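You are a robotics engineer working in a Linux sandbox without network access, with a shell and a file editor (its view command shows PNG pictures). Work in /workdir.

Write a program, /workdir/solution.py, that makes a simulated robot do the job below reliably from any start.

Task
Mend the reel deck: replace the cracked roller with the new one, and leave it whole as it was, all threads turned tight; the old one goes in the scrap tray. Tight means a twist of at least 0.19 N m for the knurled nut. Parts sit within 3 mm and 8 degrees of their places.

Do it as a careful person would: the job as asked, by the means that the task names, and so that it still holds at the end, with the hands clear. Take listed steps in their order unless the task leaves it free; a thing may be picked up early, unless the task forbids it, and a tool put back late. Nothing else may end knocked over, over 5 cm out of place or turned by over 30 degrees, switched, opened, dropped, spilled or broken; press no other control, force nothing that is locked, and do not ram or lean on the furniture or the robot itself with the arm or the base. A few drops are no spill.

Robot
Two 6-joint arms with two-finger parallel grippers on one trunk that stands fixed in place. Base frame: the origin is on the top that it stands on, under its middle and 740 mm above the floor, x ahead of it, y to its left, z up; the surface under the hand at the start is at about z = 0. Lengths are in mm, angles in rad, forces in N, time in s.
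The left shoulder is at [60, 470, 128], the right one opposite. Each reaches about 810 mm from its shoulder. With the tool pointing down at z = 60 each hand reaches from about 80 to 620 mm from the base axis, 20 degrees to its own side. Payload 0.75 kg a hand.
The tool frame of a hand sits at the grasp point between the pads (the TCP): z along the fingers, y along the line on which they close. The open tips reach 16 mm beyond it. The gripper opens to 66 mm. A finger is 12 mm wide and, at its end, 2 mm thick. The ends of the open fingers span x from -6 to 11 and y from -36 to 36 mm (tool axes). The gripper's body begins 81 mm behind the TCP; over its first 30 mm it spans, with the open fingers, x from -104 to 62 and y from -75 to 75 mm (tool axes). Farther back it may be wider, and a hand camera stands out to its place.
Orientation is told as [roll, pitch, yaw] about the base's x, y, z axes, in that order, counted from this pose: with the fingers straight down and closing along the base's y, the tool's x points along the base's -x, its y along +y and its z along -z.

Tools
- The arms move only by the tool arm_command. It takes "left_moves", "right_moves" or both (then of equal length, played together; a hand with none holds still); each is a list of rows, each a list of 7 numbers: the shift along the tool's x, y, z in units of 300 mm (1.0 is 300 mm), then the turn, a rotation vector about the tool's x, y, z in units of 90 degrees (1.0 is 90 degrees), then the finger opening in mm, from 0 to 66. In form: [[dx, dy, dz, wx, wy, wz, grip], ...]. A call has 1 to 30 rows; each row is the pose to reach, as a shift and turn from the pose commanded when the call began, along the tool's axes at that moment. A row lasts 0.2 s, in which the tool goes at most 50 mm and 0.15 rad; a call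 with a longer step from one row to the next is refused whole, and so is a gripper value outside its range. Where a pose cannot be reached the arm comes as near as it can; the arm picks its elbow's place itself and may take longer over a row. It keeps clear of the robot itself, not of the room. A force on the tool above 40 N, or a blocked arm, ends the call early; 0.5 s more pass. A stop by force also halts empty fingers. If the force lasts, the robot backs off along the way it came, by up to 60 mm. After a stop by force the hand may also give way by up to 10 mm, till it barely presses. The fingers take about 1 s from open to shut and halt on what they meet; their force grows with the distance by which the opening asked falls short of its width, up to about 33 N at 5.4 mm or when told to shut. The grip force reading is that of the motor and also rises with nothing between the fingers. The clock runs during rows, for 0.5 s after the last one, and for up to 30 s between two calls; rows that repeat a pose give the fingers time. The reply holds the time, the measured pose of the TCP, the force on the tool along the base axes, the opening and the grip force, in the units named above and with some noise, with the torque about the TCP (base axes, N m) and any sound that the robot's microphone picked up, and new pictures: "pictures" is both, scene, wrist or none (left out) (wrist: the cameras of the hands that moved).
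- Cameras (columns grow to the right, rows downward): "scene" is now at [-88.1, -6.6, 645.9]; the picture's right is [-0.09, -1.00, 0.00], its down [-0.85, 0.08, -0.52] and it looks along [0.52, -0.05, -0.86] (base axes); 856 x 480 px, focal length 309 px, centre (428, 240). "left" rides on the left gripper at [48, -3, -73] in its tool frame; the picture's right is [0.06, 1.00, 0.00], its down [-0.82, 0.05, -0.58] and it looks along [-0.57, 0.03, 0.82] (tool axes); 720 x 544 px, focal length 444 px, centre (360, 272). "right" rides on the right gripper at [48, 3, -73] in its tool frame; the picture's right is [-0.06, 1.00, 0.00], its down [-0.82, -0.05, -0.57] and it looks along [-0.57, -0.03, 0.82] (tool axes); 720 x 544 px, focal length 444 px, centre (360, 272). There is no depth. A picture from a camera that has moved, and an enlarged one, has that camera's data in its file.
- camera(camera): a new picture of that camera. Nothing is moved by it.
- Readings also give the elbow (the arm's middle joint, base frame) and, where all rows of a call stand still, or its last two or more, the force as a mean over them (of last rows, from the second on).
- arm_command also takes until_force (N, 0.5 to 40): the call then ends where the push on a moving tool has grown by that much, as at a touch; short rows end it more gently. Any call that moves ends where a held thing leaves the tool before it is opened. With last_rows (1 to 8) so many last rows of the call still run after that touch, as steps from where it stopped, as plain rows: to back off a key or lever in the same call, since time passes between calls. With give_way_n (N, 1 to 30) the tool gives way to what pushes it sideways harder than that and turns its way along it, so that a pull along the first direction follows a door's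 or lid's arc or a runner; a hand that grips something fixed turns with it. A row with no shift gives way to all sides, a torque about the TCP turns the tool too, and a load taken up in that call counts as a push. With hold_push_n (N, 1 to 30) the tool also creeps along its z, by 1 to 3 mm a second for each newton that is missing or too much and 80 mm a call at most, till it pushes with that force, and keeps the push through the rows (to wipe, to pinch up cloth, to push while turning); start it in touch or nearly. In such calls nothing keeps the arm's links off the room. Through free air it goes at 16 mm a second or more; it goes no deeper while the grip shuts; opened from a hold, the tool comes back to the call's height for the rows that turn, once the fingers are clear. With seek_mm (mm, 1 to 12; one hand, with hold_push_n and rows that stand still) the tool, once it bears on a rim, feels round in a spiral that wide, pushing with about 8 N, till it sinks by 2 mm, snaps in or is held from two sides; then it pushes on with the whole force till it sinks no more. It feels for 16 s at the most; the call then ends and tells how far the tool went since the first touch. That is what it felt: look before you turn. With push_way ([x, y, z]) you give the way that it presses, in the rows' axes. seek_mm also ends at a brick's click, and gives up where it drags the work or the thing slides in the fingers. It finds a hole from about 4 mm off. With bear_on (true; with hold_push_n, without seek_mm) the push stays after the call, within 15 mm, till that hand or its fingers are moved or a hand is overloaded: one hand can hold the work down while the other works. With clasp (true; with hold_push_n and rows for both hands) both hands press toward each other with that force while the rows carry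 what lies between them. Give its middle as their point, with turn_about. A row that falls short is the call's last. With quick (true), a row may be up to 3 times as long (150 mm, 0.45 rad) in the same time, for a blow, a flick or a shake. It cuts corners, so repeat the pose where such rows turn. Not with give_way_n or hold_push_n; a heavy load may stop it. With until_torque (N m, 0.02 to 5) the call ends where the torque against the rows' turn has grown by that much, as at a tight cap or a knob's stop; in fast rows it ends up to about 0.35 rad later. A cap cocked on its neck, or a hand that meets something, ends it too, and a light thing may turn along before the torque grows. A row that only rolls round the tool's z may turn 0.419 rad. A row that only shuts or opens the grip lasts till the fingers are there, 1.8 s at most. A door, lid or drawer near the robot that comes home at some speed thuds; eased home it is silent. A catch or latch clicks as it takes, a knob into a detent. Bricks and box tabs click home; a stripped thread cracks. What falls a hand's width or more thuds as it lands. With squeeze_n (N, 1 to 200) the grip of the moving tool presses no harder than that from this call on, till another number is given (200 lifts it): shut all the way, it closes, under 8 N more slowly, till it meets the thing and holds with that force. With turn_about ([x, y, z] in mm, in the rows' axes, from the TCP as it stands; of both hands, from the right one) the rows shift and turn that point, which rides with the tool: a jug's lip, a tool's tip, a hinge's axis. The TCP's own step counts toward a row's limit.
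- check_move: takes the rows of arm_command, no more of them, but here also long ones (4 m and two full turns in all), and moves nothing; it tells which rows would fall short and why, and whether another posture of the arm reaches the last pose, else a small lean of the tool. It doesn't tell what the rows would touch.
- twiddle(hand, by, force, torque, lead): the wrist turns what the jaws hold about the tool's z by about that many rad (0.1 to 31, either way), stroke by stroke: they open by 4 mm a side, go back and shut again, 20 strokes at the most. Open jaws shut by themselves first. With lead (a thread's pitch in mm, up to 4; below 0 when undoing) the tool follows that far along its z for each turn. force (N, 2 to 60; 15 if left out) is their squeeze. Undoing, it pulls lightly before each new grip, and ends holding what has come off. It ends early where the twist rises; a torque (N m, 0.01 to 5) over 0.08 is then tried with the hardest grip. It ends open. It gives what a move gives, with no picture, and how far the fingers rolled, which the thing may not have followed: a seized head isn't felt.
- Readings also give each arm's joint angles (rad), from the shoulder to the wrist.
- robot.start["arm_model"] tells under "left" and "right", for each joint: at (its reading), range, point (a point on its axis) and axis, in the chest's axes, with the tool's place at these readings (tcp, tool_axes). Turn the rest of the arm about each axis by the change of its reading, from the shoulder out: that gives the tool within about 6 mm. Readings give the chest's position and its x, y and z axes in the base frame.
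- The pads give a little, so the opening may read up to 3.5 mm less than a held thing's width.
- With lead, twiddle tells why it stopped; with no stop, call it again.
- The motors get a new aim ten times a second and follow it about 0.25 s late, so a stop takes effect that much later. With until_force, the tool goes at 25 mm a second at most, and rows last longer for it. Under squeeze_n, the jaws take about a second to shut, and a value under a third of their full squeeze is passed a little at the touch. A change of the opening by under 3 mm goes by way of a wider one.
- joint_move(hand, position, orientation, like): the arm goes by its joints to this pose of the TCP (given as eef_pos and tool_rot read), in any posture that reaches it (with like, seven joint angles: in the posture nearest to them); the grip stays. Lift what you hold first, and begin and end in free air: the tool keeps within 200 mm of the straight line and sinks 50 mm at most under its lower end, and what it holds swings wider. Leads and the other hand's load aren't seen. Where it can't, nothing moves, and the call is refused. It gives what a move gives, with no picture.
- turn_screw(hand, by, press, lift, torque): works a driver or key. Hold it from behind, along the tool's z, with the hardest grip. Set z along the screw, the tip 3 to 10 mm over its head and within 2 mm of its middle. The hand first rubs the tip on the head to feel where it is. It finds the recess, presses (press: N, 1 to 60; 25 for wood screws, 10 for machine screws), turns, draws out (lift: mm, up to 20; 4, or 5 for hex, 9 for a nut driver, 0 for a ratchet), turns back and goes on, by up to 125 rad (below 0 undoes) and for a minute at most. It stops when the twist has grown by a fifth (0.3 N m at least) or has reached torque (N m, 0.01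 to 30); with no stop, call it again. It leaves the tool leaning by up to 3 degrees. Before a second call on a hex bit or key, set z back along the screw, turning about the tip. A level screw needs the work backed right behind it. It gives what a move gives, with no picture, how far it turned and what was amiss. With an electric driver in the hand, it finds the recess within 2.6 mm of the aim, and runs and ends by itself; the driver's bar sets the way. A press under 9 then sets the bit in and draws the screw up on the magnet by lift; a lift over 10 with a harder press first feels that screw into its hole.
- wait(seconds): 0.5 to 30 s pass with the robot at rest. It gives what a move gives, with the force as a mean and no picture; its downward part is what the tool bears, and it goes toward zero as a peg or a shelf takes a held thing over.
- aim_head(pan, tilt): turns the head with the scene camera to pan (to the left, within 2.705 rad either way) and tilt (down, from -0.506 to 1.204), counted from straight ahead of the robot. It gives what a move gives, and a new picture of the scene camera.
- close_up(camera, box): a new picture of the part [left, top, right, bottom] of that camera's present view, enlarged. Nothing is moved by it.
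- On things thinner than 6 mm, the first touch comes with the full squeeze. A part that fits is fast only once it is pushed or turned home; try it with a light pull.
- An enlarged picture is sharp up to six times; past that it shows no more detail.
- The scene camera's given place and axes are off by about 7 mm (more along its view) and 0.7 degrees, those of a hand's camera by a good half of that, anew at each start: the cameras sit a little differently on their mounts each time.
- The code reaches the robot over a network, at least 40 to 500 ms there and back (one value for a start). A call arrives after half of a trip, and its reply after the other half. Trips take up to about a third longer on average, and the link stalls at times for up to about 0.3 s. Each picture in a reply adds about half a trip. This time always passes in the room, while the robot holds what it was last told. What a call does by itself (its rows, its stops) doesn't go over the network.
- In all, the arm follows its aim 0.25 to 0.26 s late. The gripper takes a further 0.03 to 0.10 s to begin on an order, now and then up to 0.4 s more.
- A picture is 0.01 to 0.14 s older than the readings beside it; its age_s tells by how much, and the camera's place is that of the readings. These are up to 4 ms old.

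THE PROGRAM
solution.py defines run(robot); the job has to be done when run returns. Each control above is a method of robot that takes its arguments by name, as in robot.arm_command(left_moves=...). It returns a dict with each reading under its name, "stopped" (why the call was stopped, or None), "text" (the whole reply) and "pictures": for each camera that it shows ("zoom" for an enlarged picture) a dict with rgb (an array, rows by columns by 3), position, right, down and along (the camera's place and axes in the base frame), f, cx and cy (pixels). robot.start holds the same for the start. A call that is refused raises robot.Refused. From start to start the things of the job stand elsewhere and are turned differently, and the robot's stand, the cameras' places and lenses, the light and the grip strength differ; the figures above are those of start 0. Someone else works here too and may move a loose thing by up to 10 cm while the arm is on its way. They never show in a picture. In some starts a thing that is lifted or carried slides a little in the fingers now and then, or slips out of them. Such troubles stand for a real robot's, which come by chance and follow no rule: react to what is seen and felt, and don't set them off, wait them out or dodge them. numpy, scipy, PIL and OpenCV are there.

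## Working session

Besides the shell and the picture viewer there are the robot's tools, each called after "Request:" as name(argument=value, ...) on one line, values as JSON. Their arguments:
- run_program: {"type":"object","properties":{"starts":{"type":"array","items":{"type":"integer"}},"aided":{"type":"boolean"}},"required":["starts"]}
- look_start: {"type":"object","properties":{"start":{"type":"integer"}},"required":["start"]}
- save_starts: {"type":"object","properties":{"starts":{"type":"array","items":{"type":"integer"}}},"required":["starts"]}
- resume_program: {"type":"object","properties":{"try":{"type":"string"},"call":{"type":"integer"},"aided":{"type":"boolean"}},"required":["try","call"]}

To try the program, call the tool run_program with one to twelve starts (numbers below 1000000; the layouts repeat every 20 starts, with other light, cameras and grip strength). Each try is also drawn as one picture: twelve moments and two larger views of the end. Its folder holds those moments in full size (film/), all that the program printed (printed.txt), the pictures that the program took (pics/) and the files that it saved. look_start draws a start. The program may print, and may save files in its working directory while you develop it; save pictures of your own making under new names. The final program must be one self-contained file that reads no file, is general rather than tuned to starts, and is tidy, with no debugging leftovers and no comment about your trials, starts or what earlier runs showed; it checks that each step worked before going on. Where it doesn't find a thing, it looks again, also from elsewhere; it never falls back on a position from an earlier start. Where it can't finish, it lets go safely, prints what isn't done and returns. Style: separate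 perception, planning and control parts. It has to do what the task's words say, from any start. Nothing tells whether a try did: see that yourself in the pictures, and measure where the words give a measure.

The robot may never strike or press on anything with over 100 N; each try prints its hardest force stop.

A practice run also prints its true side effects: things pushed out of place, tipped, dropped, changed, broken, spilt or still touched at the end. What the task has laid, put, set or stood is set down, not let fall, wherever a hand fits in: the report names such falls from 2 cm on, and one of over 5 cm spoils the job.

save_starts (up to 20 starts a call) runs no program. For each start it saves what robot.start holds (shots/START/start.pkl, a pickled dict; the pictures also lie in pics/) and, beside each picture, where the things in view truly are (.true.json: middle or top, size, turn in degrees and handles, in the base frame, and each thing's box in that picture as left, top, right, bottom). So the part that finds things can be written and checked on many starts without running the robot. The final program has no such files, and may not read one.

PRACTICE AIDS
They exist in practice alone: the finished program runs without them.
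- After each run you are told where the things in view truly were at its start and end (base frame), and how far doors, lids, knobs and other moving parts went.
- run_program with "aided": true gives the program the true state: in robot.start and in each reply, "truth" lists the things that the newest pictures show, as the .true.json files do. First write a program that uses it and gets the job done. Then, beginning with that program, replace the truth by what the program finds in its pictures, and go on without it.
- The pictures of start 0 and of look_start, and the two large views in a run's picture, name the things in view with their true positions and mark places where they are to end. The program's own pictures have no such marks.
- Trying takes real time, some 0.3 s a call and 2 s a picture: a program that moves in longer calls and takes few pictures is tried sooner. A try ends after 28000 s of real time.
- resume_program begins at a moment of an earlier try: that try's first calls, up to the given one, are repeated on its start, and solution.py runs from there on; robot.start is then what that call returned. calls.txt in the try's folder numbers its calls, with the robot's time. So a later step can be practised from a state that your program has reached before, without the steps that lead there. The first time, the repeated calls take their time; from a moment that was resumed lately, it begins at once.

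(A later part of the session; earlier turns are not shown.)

```bash
cd /workdir && cat src/c_things.py src/d_plan.py
```

```text
@dataclass(frozen=True)
class Shape:
    """A kind of part. Its frame lies in its foot."""

    outline: object
    size: tuple
    pinch: float
    waist: float
    colour: object
    ups: tuple = (0.0,)

    @property
    def is_round(self):
        return isinstance(self.outline, RoundOutline)

    def hull(self):
        if self.is_round:
            return np.vstack([round_edge((0, 0, z), radius + 1, 12, ANY)[:, :3]
                              for radius, *ends in self.outline.discs for z in ends])
        return np.array([(x * self.size[0], y * self.size[1], z) for x in (-0.53, 0.53) for y in (-0.51, 0.51)
                         for z in (0, self.size[2] / 2)])


def is_brass(shade, green, warm):
    return warm + green > 0.22


def is_black(shade, green, warm):
    return (shade < -0.85) & (warm < 0.25)


def is_brown(shade, green, warm):
    return (green < -0.06) & (green > -0.3) & (shade < -0.3)


def is_teal(shade, green, warm):
    return green > 0.33


def is_red(shade, green, warm):
    return green < -0.42


def is_bare(shade, green, warm):
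    return (np.abs(green) < 0.05) & (np.abs(warm) < 0.17) & (shade > -0.7)


# The deck's frame lies under its middle, with x toward the reels.
PLATE = 62.6
DECK_SIZE = (234.0, 270.0, PLATE)
STUDS = {"left": np.array([-42.0, 75.0, 93.0]), "right": np.array([-42.0, -75.0, 93.0])}
STUD_TOP, PITCH, THREAD = 104.0, 1.0, 6.0
COVER_SEAT = np.array([-42.0, 0.0, 80.0])
PIN, PIN_TOP = np.array([-42.0, -25.0, 66.0]), 85.0
TRAY_SIZE, TRAY_FLOOR = (130.0, 170.0, 30.0), 4.0
BENCH = ((-40.0, 560.0), (-600.0, 600.0))

DECK = Outline(
    box_edges(81.0, 101.5, -17.5, 17.5, PLATE, 4.4, DARK),
    box_edges(-108.2, -81.1, -112.6, -55.6, PLATE, 4.4, LINE),
    *[round_edge((60.4, s * 70.25, 67.5), 29.9, 32, DARK, 3.7) for s in (1, -1)],
    *[round_edge((60.4, s * 70.25, 69.0), 23.0, 24, RING) for s in (1, -1)],
    *[line_edge((-105, s * 125.5, 62.1), (105, s * 125.5, 62.1), 24, (0, -s, 0), WOOD) for s in (1, -1)],
    *[line_edge((x, y - 7, 67.7), (x, y + 7, 67.7), 4, (s, 0, 0), DARK, 3.5)
      for y in np.arange(5) * 25 - 4.85 for x, s in ((-105.0, -1), (-87.6, 1))],
    *[line_edge((-101, y, 67.7), (-91, y, 67.7), 4, (0, s, 0), DARK, 3.5) for y, s in ((-15.85, -1), (106.15, 1))])
COVER_RIM = Outline(
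    line_edge((28, -88, 13), (28, 88, 13), 36, (1, 0, 0), TEAL, 3),
    *[line_edge((-25, s * 92, 13), (25, s * 92, 13), 16, (0, s, 0), TEAL, 3) for s in (1, -1)],
    *[line_edge((-28, s * 67, 13), (-28, s * 89, 13), 8, (-1, 0, 0), TEAL, 3) for s in (1, -1)])
CLOSED_DECK = Outline(DECK, COVER_RIM.rows + np.r_[COVER_SEAT, np.zeros(8)])
COVER_OUTLINE = Outline(
    COVER_RIM, line_edge((-28, -58, 13), (-28, 58, 13), 24, (-1, 0, 0), TEAL, 11.6),
    *[line_edge((-8, s * 35.1, 25), (8, s * 35.1, 25), 8, (0, s, 0), FAINT_TEAL, 12) for s in (1, -1)],
    *[round_edge((0, s * 75, 13), 3.7, 8, ANY) for s in (1, -1)])
NUT_OUTLINE = RoundOutline([(7.5, 0, 8.5), (12.6, 8.5, 23)], [(3.3, 0.5), (3.3, 22.5)])
ROLLER_OUTLINE = RoundOutline([(15, 0, 18)], [(8, -0.1), (8, 18.1), (4, -0.1), (4, 18.1)])

COVER = Shape(COVER_OUTLINE, (56, 184, 27), 20, 23, is_teal)
NUT = Shape(NUT_OUTLINE, (26, 26, 23), 14, 25, is_brass, (0.0, np.pi / 2, np.pi))
NEW_ROLLER = Shape(ROLLER_OUTLINE, (30, 30, 18), 10, 29.5, is_black, (0.0, np.pi / 2))
OLD_ROLLER = Shape(ROLLER_OUTLINE, (30, 30, 18), 10, 29.5, is_brown, (0.0, np.pi / 2))


def bench_grid(step):
    return np.stack(np.meshgrid(*[np.arange(low, high, step) for low, high in BENCH], [0.0], indexing="ij"), -1)[:, :, 0]


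def tint(view, blur=0.5):
    """The picture's shade, green and warm, counted from the bench's own colour."""
    points = bench_grid(20.0)
    u, v = np.round(view.project(points[view.shows(points)])).astype(int).T
    return [cv2.GaussianBlur(c, (0, 0), blur) - np.median(c[v, u]) for c in (view.shade, view.green, view.warm)]


def bare_bench(view, step=4.0):
    """Points on the bench, and how far round each of them it is seen to be empty."""
    points = bench_grid(step)
    u, v = np.moveaxis(np.round(view.project(points)).astype(int), -1, 0)
    shown = view.shows(points)
    bare = shown & is_bare(*tint(view, 2.0))[v * shown, u * shown]
    return points, step * cv2.distanceTransform(np.pad(bare, 1).astype(np.uint8), cv2.DIST_L2, 5)[1:-1, 1:-1]


def over(frame, size, point, margin=0.0):
    return bool((np.abs(apply(inverse(frame), point)[:2]) < np.array(size[:2]) / 2 + margin).all())


def patches(view, colour, size, level):
    """Level poses of the patches that have this colour and about this size, if they rest at `level`."""
    mask = (colour(*tint(view)) & (view.hidden == 0)).astype(np.uint8)
    reach = int(np.clip(3 * view.f / view.camera[2, 3], 1, 12))
    mask = cv2.morphologyEx(mask, cv2.MORPH_CLOSE, cv2.getStructuringElement(cv2.MORPH_ELLIPSE, (2 * reach + 1,) * 2))
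    found = []
    for contour in cv2.findContours(mask, cv2.RETR_LIST, cv2.CHAIN_APPROX_NONE)[0]:
        points = view.on_plane(contour[:, 0], level + size[2] / 2)[:, :2].astype(np.float32)
        middle, (width, length), degrees = cv2.minAreaRect(points)
        if width > length:
            width, length, degrees = length, width, degrees + 90
        fits = all(0.6 * want - 5 < got < 1.2 * want + 22 for got, want in zip((width, length), size))
        if fits and all(low < at < high for at, (low, high) in zip(middle, BENCH)):
            found.append(upright((*middle, level), wrapped(np.radians(degrees), np.pi)))
    return found


def rough_places(view, shape, deck):
    """Where a part may lie: on the deck, or on what is beside it."""
    on_deck = [p for p in patches(view, shape.colour, shape.size, PLATE) if over(deck, DECK_SIZE, p[:3, 3])]
    beside = [p for p in patches(view, shape.colour, shape.size, 5.0)
              if not over(deck, DECK_SIZE, view.on_plane(view.project(p[:3, 3]), PLATE), -10)]
    return beside + on_deck


def rough_decks(view):
    return [cover @ pose(-COVER_SEAT) for cover in patches(view, is_teal, COVER.size, COVER_SEAT[2])]


def fit_deck(view, outline, guess, doubt, pivot):
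    """Fit the deck; `doubt` tells by how many mm the guess may be off, with turns about `pivot` to match."""
    starts = rough_poses(view, outline, guess) if doubt > 5 else [guess]
    spread = (doubt / 200,) * 3 + (doubt,) * 3
    return max((align(view, outline, guess, spread, pivot, start) for start in starts), key=lambda f: f.found)


def best_fit(view, shape, starts, spread):
    fits = [align(view, shape.outline, start, spread, apply(start, (0, 0, shape.pinch)), reaches=reaches)
            for start in starts for reaches in ((4, 3, 3), (12, 8, 5, 3, 3))]
    return max(fits, key=lambda f: f.quality)


def fit_held(view, shape, hold):
    """The pose of a part in the fingers, where it may have slid and swung. The view is in the tool's frame."""
    spread = (0.02, 0.1, 0.01, 3, 0.6, 3)
    fit = best_fit(view, shape, [hold], spread)
    if fit.good(30, 0.72) and gap(fit.place, hold)[0] < 1:
        return fit
    pinch = pose(apply(hold, (0, 0, shape.pinch)))
    swung = [pinch @ pose(axes=turn("y", a)) @ inverse(pinch) @ hold for a in np.arange(-0.7, 0.71, 0.035)]
    return best_fit(view, shape, [hold] + likely_poses(view, shape.outline, swung, grid((12, 1), (1, 1), (12, 1))), spread)


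def fit_resting(view, shape, guess, span):
    """The pose of a part that rests within `span` of the guess, turned about as the guess is."""
    turns = [0.0] if shape.is_round else np.arange(-span, span + 1, 2) / 100
    places = [pose(guess[:3, 3], turn("z", a) @ guess[:3, :3]) for a in turns]
    shifts = grid((span, 1), (span, 1), (span * 0.6, 2))
    return best_fit(view, shape, [guess] + likely_poses(view, shape.outline, places, shifts), (0.02, 0.02, 0.02, 4, 4, 4))


def fit_cover(view, guess):
    """The pose of the cover's rim, exact enough to find the studs. The view is in the deck's frame."""
    start = fit_resting(view, COVER, guess, 10).place
    return align(view, COVER_RIM, guess, (0.03, 0.004, 0.1, 9, 9, 9), apply(guess, (0, 0, 13)), start, (6, 4, 3, 3))


def fit_fallen(view, shape, guess):
    """The pose of a part that may lie near the guess in any way."""
    middle = pose(guess[:3, 3] + (0, 0, shape.size[2] / 2))
    if shape.is_round:
        turns = [turn("z", a) @ turn("y", up) for up in shape.ups
                 for a in np.arange(0, 2 * np.pi, 0.2 if np.sin(up) > 0.5 else 7)]
    else:
        turns = [turn("z", yaw_of(guess) + a) @ turn("x", b) for a in np.arange(-0.15, 0.16, 0.05)
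                 for b in np.arange(-0.3, 0.31, 0.1)]
    places = [middle @ pose(axes=axes) @ pose((0, 0, -shape.size[2] / 2)) for axes in turns]
    starts = likely_poses(view, shape.outline, places, grid((15, 1.5), (15, 1.5), (18, 3)), keep=8)
    return best_fit(view, shape, starts, (0.15, 0.15, 0.15, 4, 4, 4))


def fit_anyhow(view, shape, guess, span):
    fit = fit_resting(view, shape, guess, span)
    return fit if fit.good(30, 0.75) else max(fit, fit_fallen(view, shape, guess), key=lambda f: f.quality)


# ---------------------------------------------------------------- planning

PINCH_DEPTH = 12.0
TRAVEL_HEIGHT = 160.0
CAMERA_POST = (pose(), (70.0, 70.0, 700.0))
DECK_BLOCKS = [((0, 0), DECK_SIZE), ((-96, 45), (18, 122, 68)), ((-30, 40), (17, 40, 79)), ((-23.5, -25), (6, 6, 83)),
               *[((x, s * y), size) for s in (1, -1) for x, y, size in (
                   (60, 70, (60, 60, 69)), (60, 70, (8, 8, 85)), (-10, 110, (10, 10, 76)), (-42, 75, (10, 10, 90)))]]


def other(side):
    return "left" if side == "right" else "right"


def viewing_yaw(side):
    """With this yaw a hand's camera looks over the deck."""
    return 0.6 * SIDE[side]


def backed(tool, distance):
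    return tool @ pose((0, 0, -distance))


def gripper_points(opening):
    fingers = [(x, s * (opening / 2 + share * min(2 + back / 2, 42)), TIP - back) for back in np.arange(0, 97, 8)
               for x in (-4 - back / 3, 0, 7 + back / 4) for share in (0, 0.5, 1) for s in (1, -1)]
    body = [(x, y, z) for x in np.linspace(-104, 62, 9) for y in np.linspace(-75, 75, 7) for z in (-81, -111)]
    return np.array(fingers + body)


def clearances(tool, opening, blocks):
    """How far the gripper stays from the bench and from each block (a level pose with a size)."""
    points = apply(tool, gripper_points(opening))
    found = [points[:, 2].min()]
    for place, size in blocks:
        local = apply(inverse(place), points)
        out = np.c_[np.abs(local[:, :2]) - np.array(size[:2]) / 2, local[:, 2] - size[2]]
        found.append((np.linalg.norm(out.clip(0), axis=1) + out.max(1).clip(max=0)).min())
    return np.array(found)


def best_pose(hand, choices, opening, blocks, margin=0.0):
    """Of these poses of a part and its pose in the fingers, the pair that suits the arm and leaves most room."""
    def cost(choice):
        tool = choice[0] @ inverse(choice[1])
        room = clearances(tool, opening, blocks)
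        if room[0] < 0 or room[1:].min() < margin or not (hand.reaches(tool) and hand.reaches(backed(tool, 35))):
            return np.inf
        return 3 * (14 - room).clip(0).sum() + 5 * abs(wrapped(yaw_of(tool) - viewing_yaw(hand.side))) + 40 * lean_of(tool)
    best = min(choices, key=cost)
    return best if cost(best) < np.inf else None


def hold_for(shape, swing=0.0, spin=0.0):
    """A part's pose in the fingers, with its axis swung away from theirs."""
    return pose((0, 0, PINCH_DEPTH), TOOL_DOWN @ turn("y", swing) @ turn("z", spin)) @ pose((0, 0, -shape.pinch))


def tilt_of(place):
    return float(np.arccos(np.clip(place[2, 2], -1, 1)))


def grasps(shape, place):
    """Ways to take a part. One that has fallen over is taken with the hand leaning toward its top."""
    if not shape.is_round:
        return [(place, hold_for(shape, spin=spin)) for spin in (np.pi / 2, -np.pi / 2)]
    tilt = tilt_of(place)
    if tilt < 0.6:
        return [(place @ upright((0, 0, 0), a), hold_for(shape)) for a in np.arange(32) * np.pi / 16]
    headings = np.arange(16) * np.pi / 8 if tilt > 2.6 else [np.arctan2(place[1, 2], place[0, 2])]
    middle = pose(apply(place, (0, 0, shape.pinch)))
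    return [(middle @ pose(axes=turn("z", heading) @ turn("y", tilt) @ turn("z", flip)) @ pose((0, 0, -shape.pinch)),
             hold_for(shape, np.cos(flip) * (tilt - lean)))
            for heading in headings for flip, lean in ((0, 0.62), (0, 0.74), (np.pi, 0.85), (np.pi, 0.95))]


def rests(shape, hold, spot):
    """Ways to set a held part down at a spot: on its foot, or on its side if it is too far from upright."""
    if not shape.is_round:
        return [(spot, hold)]
    swing = np.arctan2(-hold[0, 2], -hold[2, 2])
    turns = [upright(spot[:3, 3], a) for a in np.arange(32) * np.pi / 16]
    if abs(swing) < 1.3:
        return [(t, hold) for t in turns]
    lying = pose((0, 0, shape.size[0] / 2), turn("y", np.sign(swing) * np.pi / 2)) @ pose((0, 0, -shape.pinch))
    return [(t @ lying, hold) for t in turns]


def free_spots(points, room, shape, near, level_axes):
    """Spots with room for the part and the fingers, the nearest first."""
    step = points[1, 0, 0] - points[0, 0, 0]
    for along in np.linspace(-1, 1, 5) * (shape.size[1] - shape.size[0]) / 2:
        shift = np.round(along * level_axes[:2, 1] / step).astype(int)
        room = np.minimum(room, np.roll(room, shift, (0, 1)))
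    spots = points[room > 42]
    return [pose(spot, level_axes) for spot in spots[np.argsort(np.linalg.norm(spots[:, :2] - near, axis=1))][::3]]
```

```bash
cd /workdir && cat src/e_hand.py src/f_job.py
```

```text
# ----------------------------------------------------------------- control

class Link:
    """The robot, with its newest readings."""

    def __init__(self, robot):
        self.robot = robot
        self.readings = robot.start

    def call(self, name, **arguments):
        try:
            reply = getattr(self.robot, name)(**arguments)
        except self.robot.Refused as refusal:
            raise Trouble(f"{name} was refused: {refusal}") from refusal
        if "left_eef_pos" in reply:
            self.readings = reply
        return reply


class Hand:
    """One arm. Takes true poses, and makes up for its reading error and its joints' friction."""

    SHOULDER_GIVE = 0.0076

    def __init__(self, link, side):
        self.link, self.side = link, side
        self.opening, self.load, self.doubt = 66.0, None, 15.0
        self.mount = inverse(self.told()) @ View(link.readings["pictures"][side]).told
        self.error_shift, self.error_turn = np.zeros(3), np.eye(3)
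        self.rest_rising = np.array([-2.0, 10.0, 0.0, -3.0, -3.0, -4.0]) / 1000
        self.rest_falling = np.array([2.0, 38.0, 8.0, 3.0, 3.0, 4.0]) / 1000
        self.lose_aim()

    def reading(self, name):
        return self.link.readings[f"{self.side}_{name}"]

    def told(self):
        return pose(self.reading("eef_pos"), Rotation.from_euler("xyz", self.reading("tool_rot")).as_matrix() @ TOOL_DOWN)

    def heading(self, tool):
        offset = tool[:3, 3] - shoulder(self.side)
        return turn("z", np.arctan2(offset[1], offset[0]))

    def error_at(self, tool):
        heading = self.heading(tool)
        return heading @ self.error_turn @ heading.T

    def true(self):
        told = self.told()
        return pose(told[:3, 3] + self.error_shift, self.error_at(told) @ told[:3, :3])

    def as_told(self, tool):
        return pose(tool[:3, 3] - self.error_shift, self.error_at(tool).T @ tool[:3, :3])

    def correct(self, tool):
        """Take this as the true pose that goes with the present readings."""
        told = self.told()
        heading = self.heading(told)
        self.error_shift = tool[:3, 3] - told[:3, 3]
        self.error_turn = heading.T @ tool[:3, :3] @ told[:3, :3].T @ heading

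    def reaches(self, tool):
        return reachable(self.side, self.as_told(tool))

    def lose_aim(self):
        """The robot has changed the commanded pose itself: estimate it from the motors' torque."""
        told = self.told()
        lever = (told[:3, 3] - WRIST * told[:3, 2] - shoulder(self.side)) / 1000
        torque = np.cross(lever, self.reading("ft_force")) @ self.heading(told)[:, 1]
        lag = (self.rest_rising + self.rest_falling) / 2
        lag[1] += self.SHOULDER_GIVE * (torque - 0.5)
        self.aim, self.aim_known = joint_angles(self.side, told) - lag, False

    def renew_aim(self):
        """In free air, command the estimated aim outright, so that it is known again."""
        if not self.aim_known:
            aim = tool_pose(self.side, self.aim)
            self.link.call("joint_move", hand=self.side, position=aim[:3, 3].tolist(),
                           orientation=Rotation.from_matrix(aim[:3, :3] @ TOOL_DOWN).as_euler("xyz").tolist(),
                           like=list(self.reading("joint angles")))
            self.aim_known = True

    def send(self, aims, **options):
        start = inverse(tool_pose(self.side, self.aim))
        steps = [start @ tool_pose(self.side, aim) for aim in aims]
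        rows = [[*(s[:3, 3] / 300).tolist(), *(to_rotvec(s[:3, :3]) / (np.pi / 2)).tolist(), float(self.opening)]
                for s in steps]
        reply = self.link.call("arm_command", **{f"{self.side}_moves": rows}, **options)
        self.aim = aims[-1]
        if reply["stopped"] or "out of reach" in reply["text"] or "hold_push_n" in options:
            self.lose_aim()
        self.check_load()
        return reply

    def check_load(self):
        if self.load and self.reading("gripper_width") < self.load.shape.waist - 7:
            part, self.load = self.load, None
            part.place, part.lost = self.true() @ part.hold, True
            raise Trouble(f"the {part.name} slipped out of the fingers")

    def path(self, goal, step):
        """Joint angles along a straight line. The last joint takes the way that stays within its range."""
        ends = [joint_angles(self.side, p) for p in (self.told(), goal)]
        bare = [tool_pose(self.side, q * (1, 1, 1, 1, 1, 0)) for q in ends]
        distance, angle = gap(*bare)
        count = int(np.ceil(max(distance / step, (angle + abs(ends[1][5] - ends[0][5])) / 0.11, 1)))
        path = []
        for share in np.linspace(0, 1, count + 1):
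            q = joint_angles(self.side, between(*bare, share))
            path.append(np.r_[q[:5], ends[0][5] + share * (ends[1][5] - ends[0][5])])
        return path

    def move(self, target, step=22.0, free=True, **options):
        """Go straight to a true pose. Only a move through free air teaches about friction."""
        q, *path = self.path(self.as_told(target), step)
        aim, way, aims = self.aim, np.zeros(6), []
        for wanted in path:
            moves = np.abs(wanted - q) > 0.0012
            way = np.where(moves, np.sign(wanted - q), way)
            q = np.where(moves, wanted, q)
            aim = np.where(moves, q - np.where(way > 0, self.rest_rising, self.rest_falling), aim)
            aims.append(aim)
        known = self.aim_known
        for first in range(0, len(aims), 26):
            rows = aims[first:first + 26]
            reply = self.send(rows + rows[-1:], **options)
            if reply["stopped"]:
                return reply
        if free and known and self.aim_known:
            lag = joint_angles(self.side, self.told()) - self.aim
            self.rest_rising += 0.7 * (way > 0) * np.clip(lag - self.rest_rising, -0.012, 0.012)
            self.rest_falling += 0.7 * (way < 0) * np.clip(lag - self.rest_falling, -0.012, 0.012)
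        return reply

    def glide(self, target, step=22.0):
        self.renew_aim()
        if self.move(target, step)["stopped"]:
            raise Trouble(f"the {self.side} hand met something on its way")

    def settle(self, target, across=0.8, height=1.5, tries=5):
        """Move through free air, and correct until the readings agree."""
        for _ in range(tries):
            self.glide(target)
            miss = self.true()[:3, 3] - target[:3, 3]
            if np.hypot(*miss[:2]) < across and abs(miss[2]) < height and gap(self.true(), target)[1] < 0.015:
                return
        if np.linalg.norm(miss) > across + height + 3:
            raise Trouble(f"the {self.side} hand does not get to its place")

    def travel(self, target):
        """Go up, across and down to a pose in free air."""
        here = self.true()
        if np.linalg.norm((target - here)[:2, 3]) > 30 or gap(here, target)[1] > 0.5:
            if here[2, 3] < TRAVEL_HEIGHT - 10:
                self.glide(raised(here, TRAVEL_HEIGHT - here[2, 3]))
            if target[2, 3] < TRAVEL_HEIGHT - 10:
                self.glide(raised(target, TRAVEL_HEIGHT - target[2, 3]))
            self.doubt = max(self.doubt, 3.0)
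        self.settle(target, 3, 3)

    def pull(self):
        """Rise in small steps. Tell whether the load comes along, or holds the hand back."""
        start = self.true()
        for height in (8, 12, 16, 20):
            self.move(raised(start, height), step=3, free=False)
            if self.true()[2, 3] > start[2, 3] + 6.5:
                return True
            if self.reading("ft_force")[2] < -18:
                break
        return False

    def grip(self, opening, **options):
        self.opening = opening
        return self.send([self.aim], **options)

    def roll(self, angle, step=0.4, **options):
        """Turn the last joint alone; positive is clockwise seen from above."""
        count = max(1, int(np.ceil(abs(angle) / step)))
        change = np.array([0, 0, 0, 0, 0, SIDE[self.side] * angle / count])
        return self.send([self.aim + change * k for k in (*range(1, count + 1), count)], **options)

    def wrist(self):
        """The last joint's angle, counted as in roll."""
        return SIDE[self.side] * self.reading("joint angles")[-1]

    def wrist_for(self, place):
        """The last joint's angle when pointing down with this level pose's yaw."""
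        return SIDE[self.side] * joint_angles(self.side, self.as_told(place @ pose(axes=TOOL_DOWN)))[5]

    def twist(self, angle):
        """Roll a little, and tell the torque against it."""
        self.roll(angle)
        return self.reading("moment")[2]

    def picture(self):
        return self.link.call("camera", camera=self.side)["pictures"][self.side]

    def view(self):
        view = View(self.picture(), self.true() @ self.mount)
        hide_fingers(view, self.true(), self.reading("gripper_width"))
        return view


class Part:
    """A loose part: where it was last seen, and its pose in the fingers while it is held."""

    def __init__(self, name, shape):
        self.name, self.shape = name, shape
        self.place, self.hold, self.lost = pose(), None, True


class Workplace:
    """The two hands, and what they and the scene camera have seen of the things."""

    def __init__(self, robot):
        self.link = Link(robot)
        self.hands = {side: Hand(self.link, side) for side in SIDE}
        self.nuts = {side: Part(f"{side} nut", NUT) for side in SIDE}
        self.cover = Part("cover", COVER)
        self.old, self.new = Part("cracked roller", OLD_ROLLER), Part("new roller", NEW_ROLLER)
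        self.parts = [*self.nuts.values(), self.cover, self.old, self.new]
        self.deck, self.tray, self.deck_moved = None, None, False
        self.scene, self.scene_error, self.cover_range = None, pose(), 1.0

    def holder(self, part):
        return next((hand for hand in self.hands.values() if hand.load is part), None)

    def on_deck(self, point, yaw=0.0):
        return self.deck @ upright(point, yaw)

    def sits_at(self, part, point, across=2.0, height=2.0):
        if part.lost or self.holder(part):
            return False
        miss = apply(inverse(self.deck), part.place[:3, 3]) - point
        return np.hypot(*miss[:2]) < across and abs(miss[2]) < height and tilt_of(part.place) < 0.12

    def blocks(self, but):
        found = [CAMERA_POST, *[(self.on_deck((*at, 0)), size) for at, size in DECK_BLOCKS]]
        if self.tray is not None and not over(self.tray, TRAY_SIZE, but.place[:3, 3]):
            found.append((self.tray, TRAY_SIZE))
        return found + [(upright(apply(part.place, (0, 0, part.shape.size[2] / 2)) - (0, 0, part.shape.size[2] / 2),
                                 yaw_of(part.place)), part.shape.size)
                        for part in self.parts if part is not but and not part.lost and not self.holder(part)]

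    def rest(self, hand, x=280.0):
        target = pointing_down((x, -350 * SIDE[hand.side], 230), viewing_yaw(hand.side))
        if gap(hand.true(), target)[0] > 40:
            hand.travel(target)

    def use(self, side):
        """A hand to work with; the other makes room."""
        self.rest(self.hands[other(side)])
        return self.hands[side]

    def nearer_side(self, place):
        return "left" if place[1, 3] > 0 else "right"

    def calibrate(self, hand):
        told = hand.mount
        for picture in (self.link.robot.start["pictures"][hand.side], None, None):
            if picture is None:
                hand.travel(raised(hand.true(), 30))
            fit = find_mount(picture or hand.picture(), told, hand.reading("gripper_width"))
            if fit.good(40, 0.6):
                hand.mount = fit.place
                return
        raise Trouble(f"the {hand.side} camera does not show its fingers")

    def aim_head(self):
        eye = View(self.link.robot.start["pictures"]["scene"]).told[:3, 3]
        reply = self.link.call("aim_head", pan=0.0, tilt=float(np.arctan2(eye[2], 260 - eye[0])))
        self.scene = View(reply["pictures"]["scene"])

    def overview(self, points=((40, -520, 0), (40, 520, 0), (560, 0, 0))):
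        """An enlarged picture from the scene camera that holds these points."""
        pixels = self.scene.project(apply(inverse(self.scene_error), points))
        box = np.r_[pixels.min(0) - 20, pixels.max(0) + 20].clip(0, self.scene.light.shape[::-1] * 2)
        view = View(self.link.call("close_up", camera="scene", box=box.astype(int).tolist())["pictures"]["zoom"])
        view.camera = self.scene_error @ view.told
        return view

    def overviews(self):
        """Pictures of the whole bench, with the hands out of the way in different places."""
        for x in (280.0, 430.0, 130.0):
            for hand in self.hands.values():
                self.rest(hand, x)
            yield self.overview()

    def find_deck(self, view):
        """Find the deck and set the scene camera by it. The parts that sit on the deck go along."""
        closed = self.deck is None or self.sits_at(self.cover, COVER_SEAT)
        guesses = rough_decks(view) if closed else []
        if self.deck is not None:
            guesses += [shifted(self.deck, (*shift, 0)) for shift in grid((60, 60), (60, 60))]
        for guess in guesses:
            fit = fit_deck(view, CLOSED_DECK if closed else DECK, guess, 10.0, guess[:3, 3])
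            if fit.good(150, 0.6):
                deck = upright(view.on_plane(view.project(fit.place[:3, 3]), 0.0), yaw_of(fit.place))
                self.scene_error = deck @ inverse(fit.place) @ self.scene_error
                view.camera = self.scene_error @ view.told
                for part in self.parts:
                    if self.deck is not None and over(self.deck, DECK_SIZE, part.place[:3, 3]):
                        part.place = deck @ inverse(self.deck) @ part.place
                self.deck = deck
                return True
        return False

    def find_tray(self, view):
        trays = patches(view, is_red, TRAY_SIZE, 0.0)
        if trays:
            self.tray = trays[0]
        return bool(trays)

    def survey(self):
        if not any(self.find_deck(view) and self.find_tray(view) for view in self.overviews()):
            raise Trouble("the deck and the scrap tray were not found")
        for hand in self.hands.values():
            hand.doubt = max(hand.doubt, 4.0)

    def take_bearings(self, hand, view):
        """Correct a hand's pose by the deck, unless too little of the deck is in the picture."""
        outline = CLOSED_DECK if self.sits_at(self.cover, COVER_SEAT) else DECK
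        for doubt in (hand.doubt, 15.0):
            fit = fit_deck(view, outline, self.deck, doubt, hand.true()[:3, 3])
            if doubt < 5 and fit.shown < 28:
                return
            if fit.good(*((36, 0.6) if doubt > 5 else (20, 0.5))):
                hand.correct(self.deck @ inverse(fit.place) @ hand.true())
                hand.doubt, view.camera = 0.8, hand.true() @ hand.mount
                return
        raise DeckMoved(f"the {hand.side} camera does not show the deck where it was")

    def watch_cover(self, guess):
        """The pose of the cover over the deck, from the scene camera. The cover hides the deck from the hand's own."""
        view = self.overview(apply(self.deck, grid((1, 1), (1, 1), (0, 1)) * (100, 115, 0) + (0, 0, PLATE)))
        deck = fit_deck(view, DECK, self.deck, 4.0, self.deck[:3, 3])
        if not deck.good(100, 0.4):
            raise DeckMoved("the scene camera does not show the deck where it was")
        view = view.within(deck.place)
        fit = fit_cover(view, inverse(self.deck) @ guess)
        if not fit.good(35, 0.4):
            raise Trouble("the scene camera does not show the cover")
        ray = fit.place[:3, 3] - view.camera[:3, 3]
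        return self.deck @ shifted(fit.place, (self.cover_range - 1) * ray)

    def gauge_cover(self):
        """The cover on its seat tells how far off its range comes out in this light."""
        eye = (self.scene_error @ self.scene.told)[2, 3]
        self.cover_range *= (eye - COVER_SEAT[2]) / (eye - self.watch_cover(self.on_deck(COVER_SEAT))[2, 3])

    def look(self, hand):
        """A picture from a hand. It tells how the load sits and, over the deck, where the hand truly is."""
        view, part = hand.view(), hand.load
        if part:
            fit = fit_held(view.within(hand.true()), part.shape, part.hold)
            if not fit.good(20, 0.45):
                raise Trouble(f"the {part.name} is not seen in the fingers")
            part.hold = fit.place
            view.hide(apply(hand.true() @ part.hold, part.shape.hull()))
        if part is self.cover and over(self.deck, DECK_SIZE, hand.true()[:3, 3]):
            hand.correct(self.watch_cover(hand.true() @ part.hold) @ inverse(part.hold))
        elif over(self.deck, DECK_SIZE, hand.true()[:3, 3]):
            self.take_bearings(hand, view)
        if part:
            part.place = hand.true() @ part.hold
        return view

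    def find_bearings(self, hand):
        """Learn a hand's reading error from a wide view of the deck."""
        if hand.doubt > 5:
            hand.travel(self.on_deck(STUDS[hand.side] + (-25, 0, 95), viewing_yaw(hand.side)) @ pose(axes=TOOL_DOWN))
            self.look(hand)

    def sight(self, hand, part, span, fallen=False):
        """Look for a part near its believed place; tell whether it is there."""
        fit = (fit_anyhow if fallen else fit_resting)(self.look(hand), part.shape, part.place, span)
        part.lost = not fit.good(25, 0.55)
        if not part.lost:
            part.place = fit.place
        return not part.lost

    def hover(self, hand, part, span, fallen=False):
        """Look at a part from above."""
        self.find_bearings(hand)
        spot = upright(part.place[:3, 3], yaw_of(part.place))
        choices = [(raised(place, 55), hold) for place, hold in grasps(part.shape, spot)]
        best = best_pose(hand, choices, hand.opening, self.blocks(part))
        if best is None:
            return False
        hand.travel(best[0] @ inverse(best[1]))
        return self.sight(hand, part, span, fallen)

    def close_views(self, around):
        for shift in ((0, 0), (-60, 130), (-60, -130), (-150, 0)):
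            above = pointing_down(np.r_[around[:2, 3] + shift, 220.0])
            hand = self.use(self.nearer_side(above))
            above = above @ upright((0, 0, 0), -viewing_yaw(hand.side))
            if hand.reaches(above) and above[0, 3] > 140:
                hand.travel(above)
                yield hand.view()

    def candidates(self, part, view):
        """Where the picture shows something like the part, the best match first."""
        twins = [p.place for p in self.parts if p is not part and p.shape is part.shape and not p.lost]
        guesses = [guess for guess in rough_places(view, part.shape, self.deck)
                   if all(np.linalg.norm((guess - twin)[:2, 3]) > 25 for twin in twins)]
        fits = []
        for guess in sorted(guesses, key=lambda g: gap(g, part.place)[0])[:8]:
            if abs(wrapped(yaw_of(guess) - yaw_of(part.place))) > np.pi / 2:
                guess = guess @ upright((0, 0, 0), np.pi)
            close = self.overview(apply(guess, part.shape.hull()))
            fits.append((fit_anyhow(close, part.shape, guess, 12).quality, guess))
        return [guess for _, guess in sorted(fits, key=lambda f: -f[0])]

    def search(self, part):
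        """Find a part anew, and check it from close by."""
        last = part.place
        for view in itertools.chain(self.overviews(), self.close_views(last)):
            for guess in self.candidates(part, view)[:2]:
                part.place = guess
                if self.hover(self.use(self.nearer_side(guess)), part, 20, fallen=True):
                    return
            part.place = last
        raise Trouble(f"the {part.name} was not found")
```

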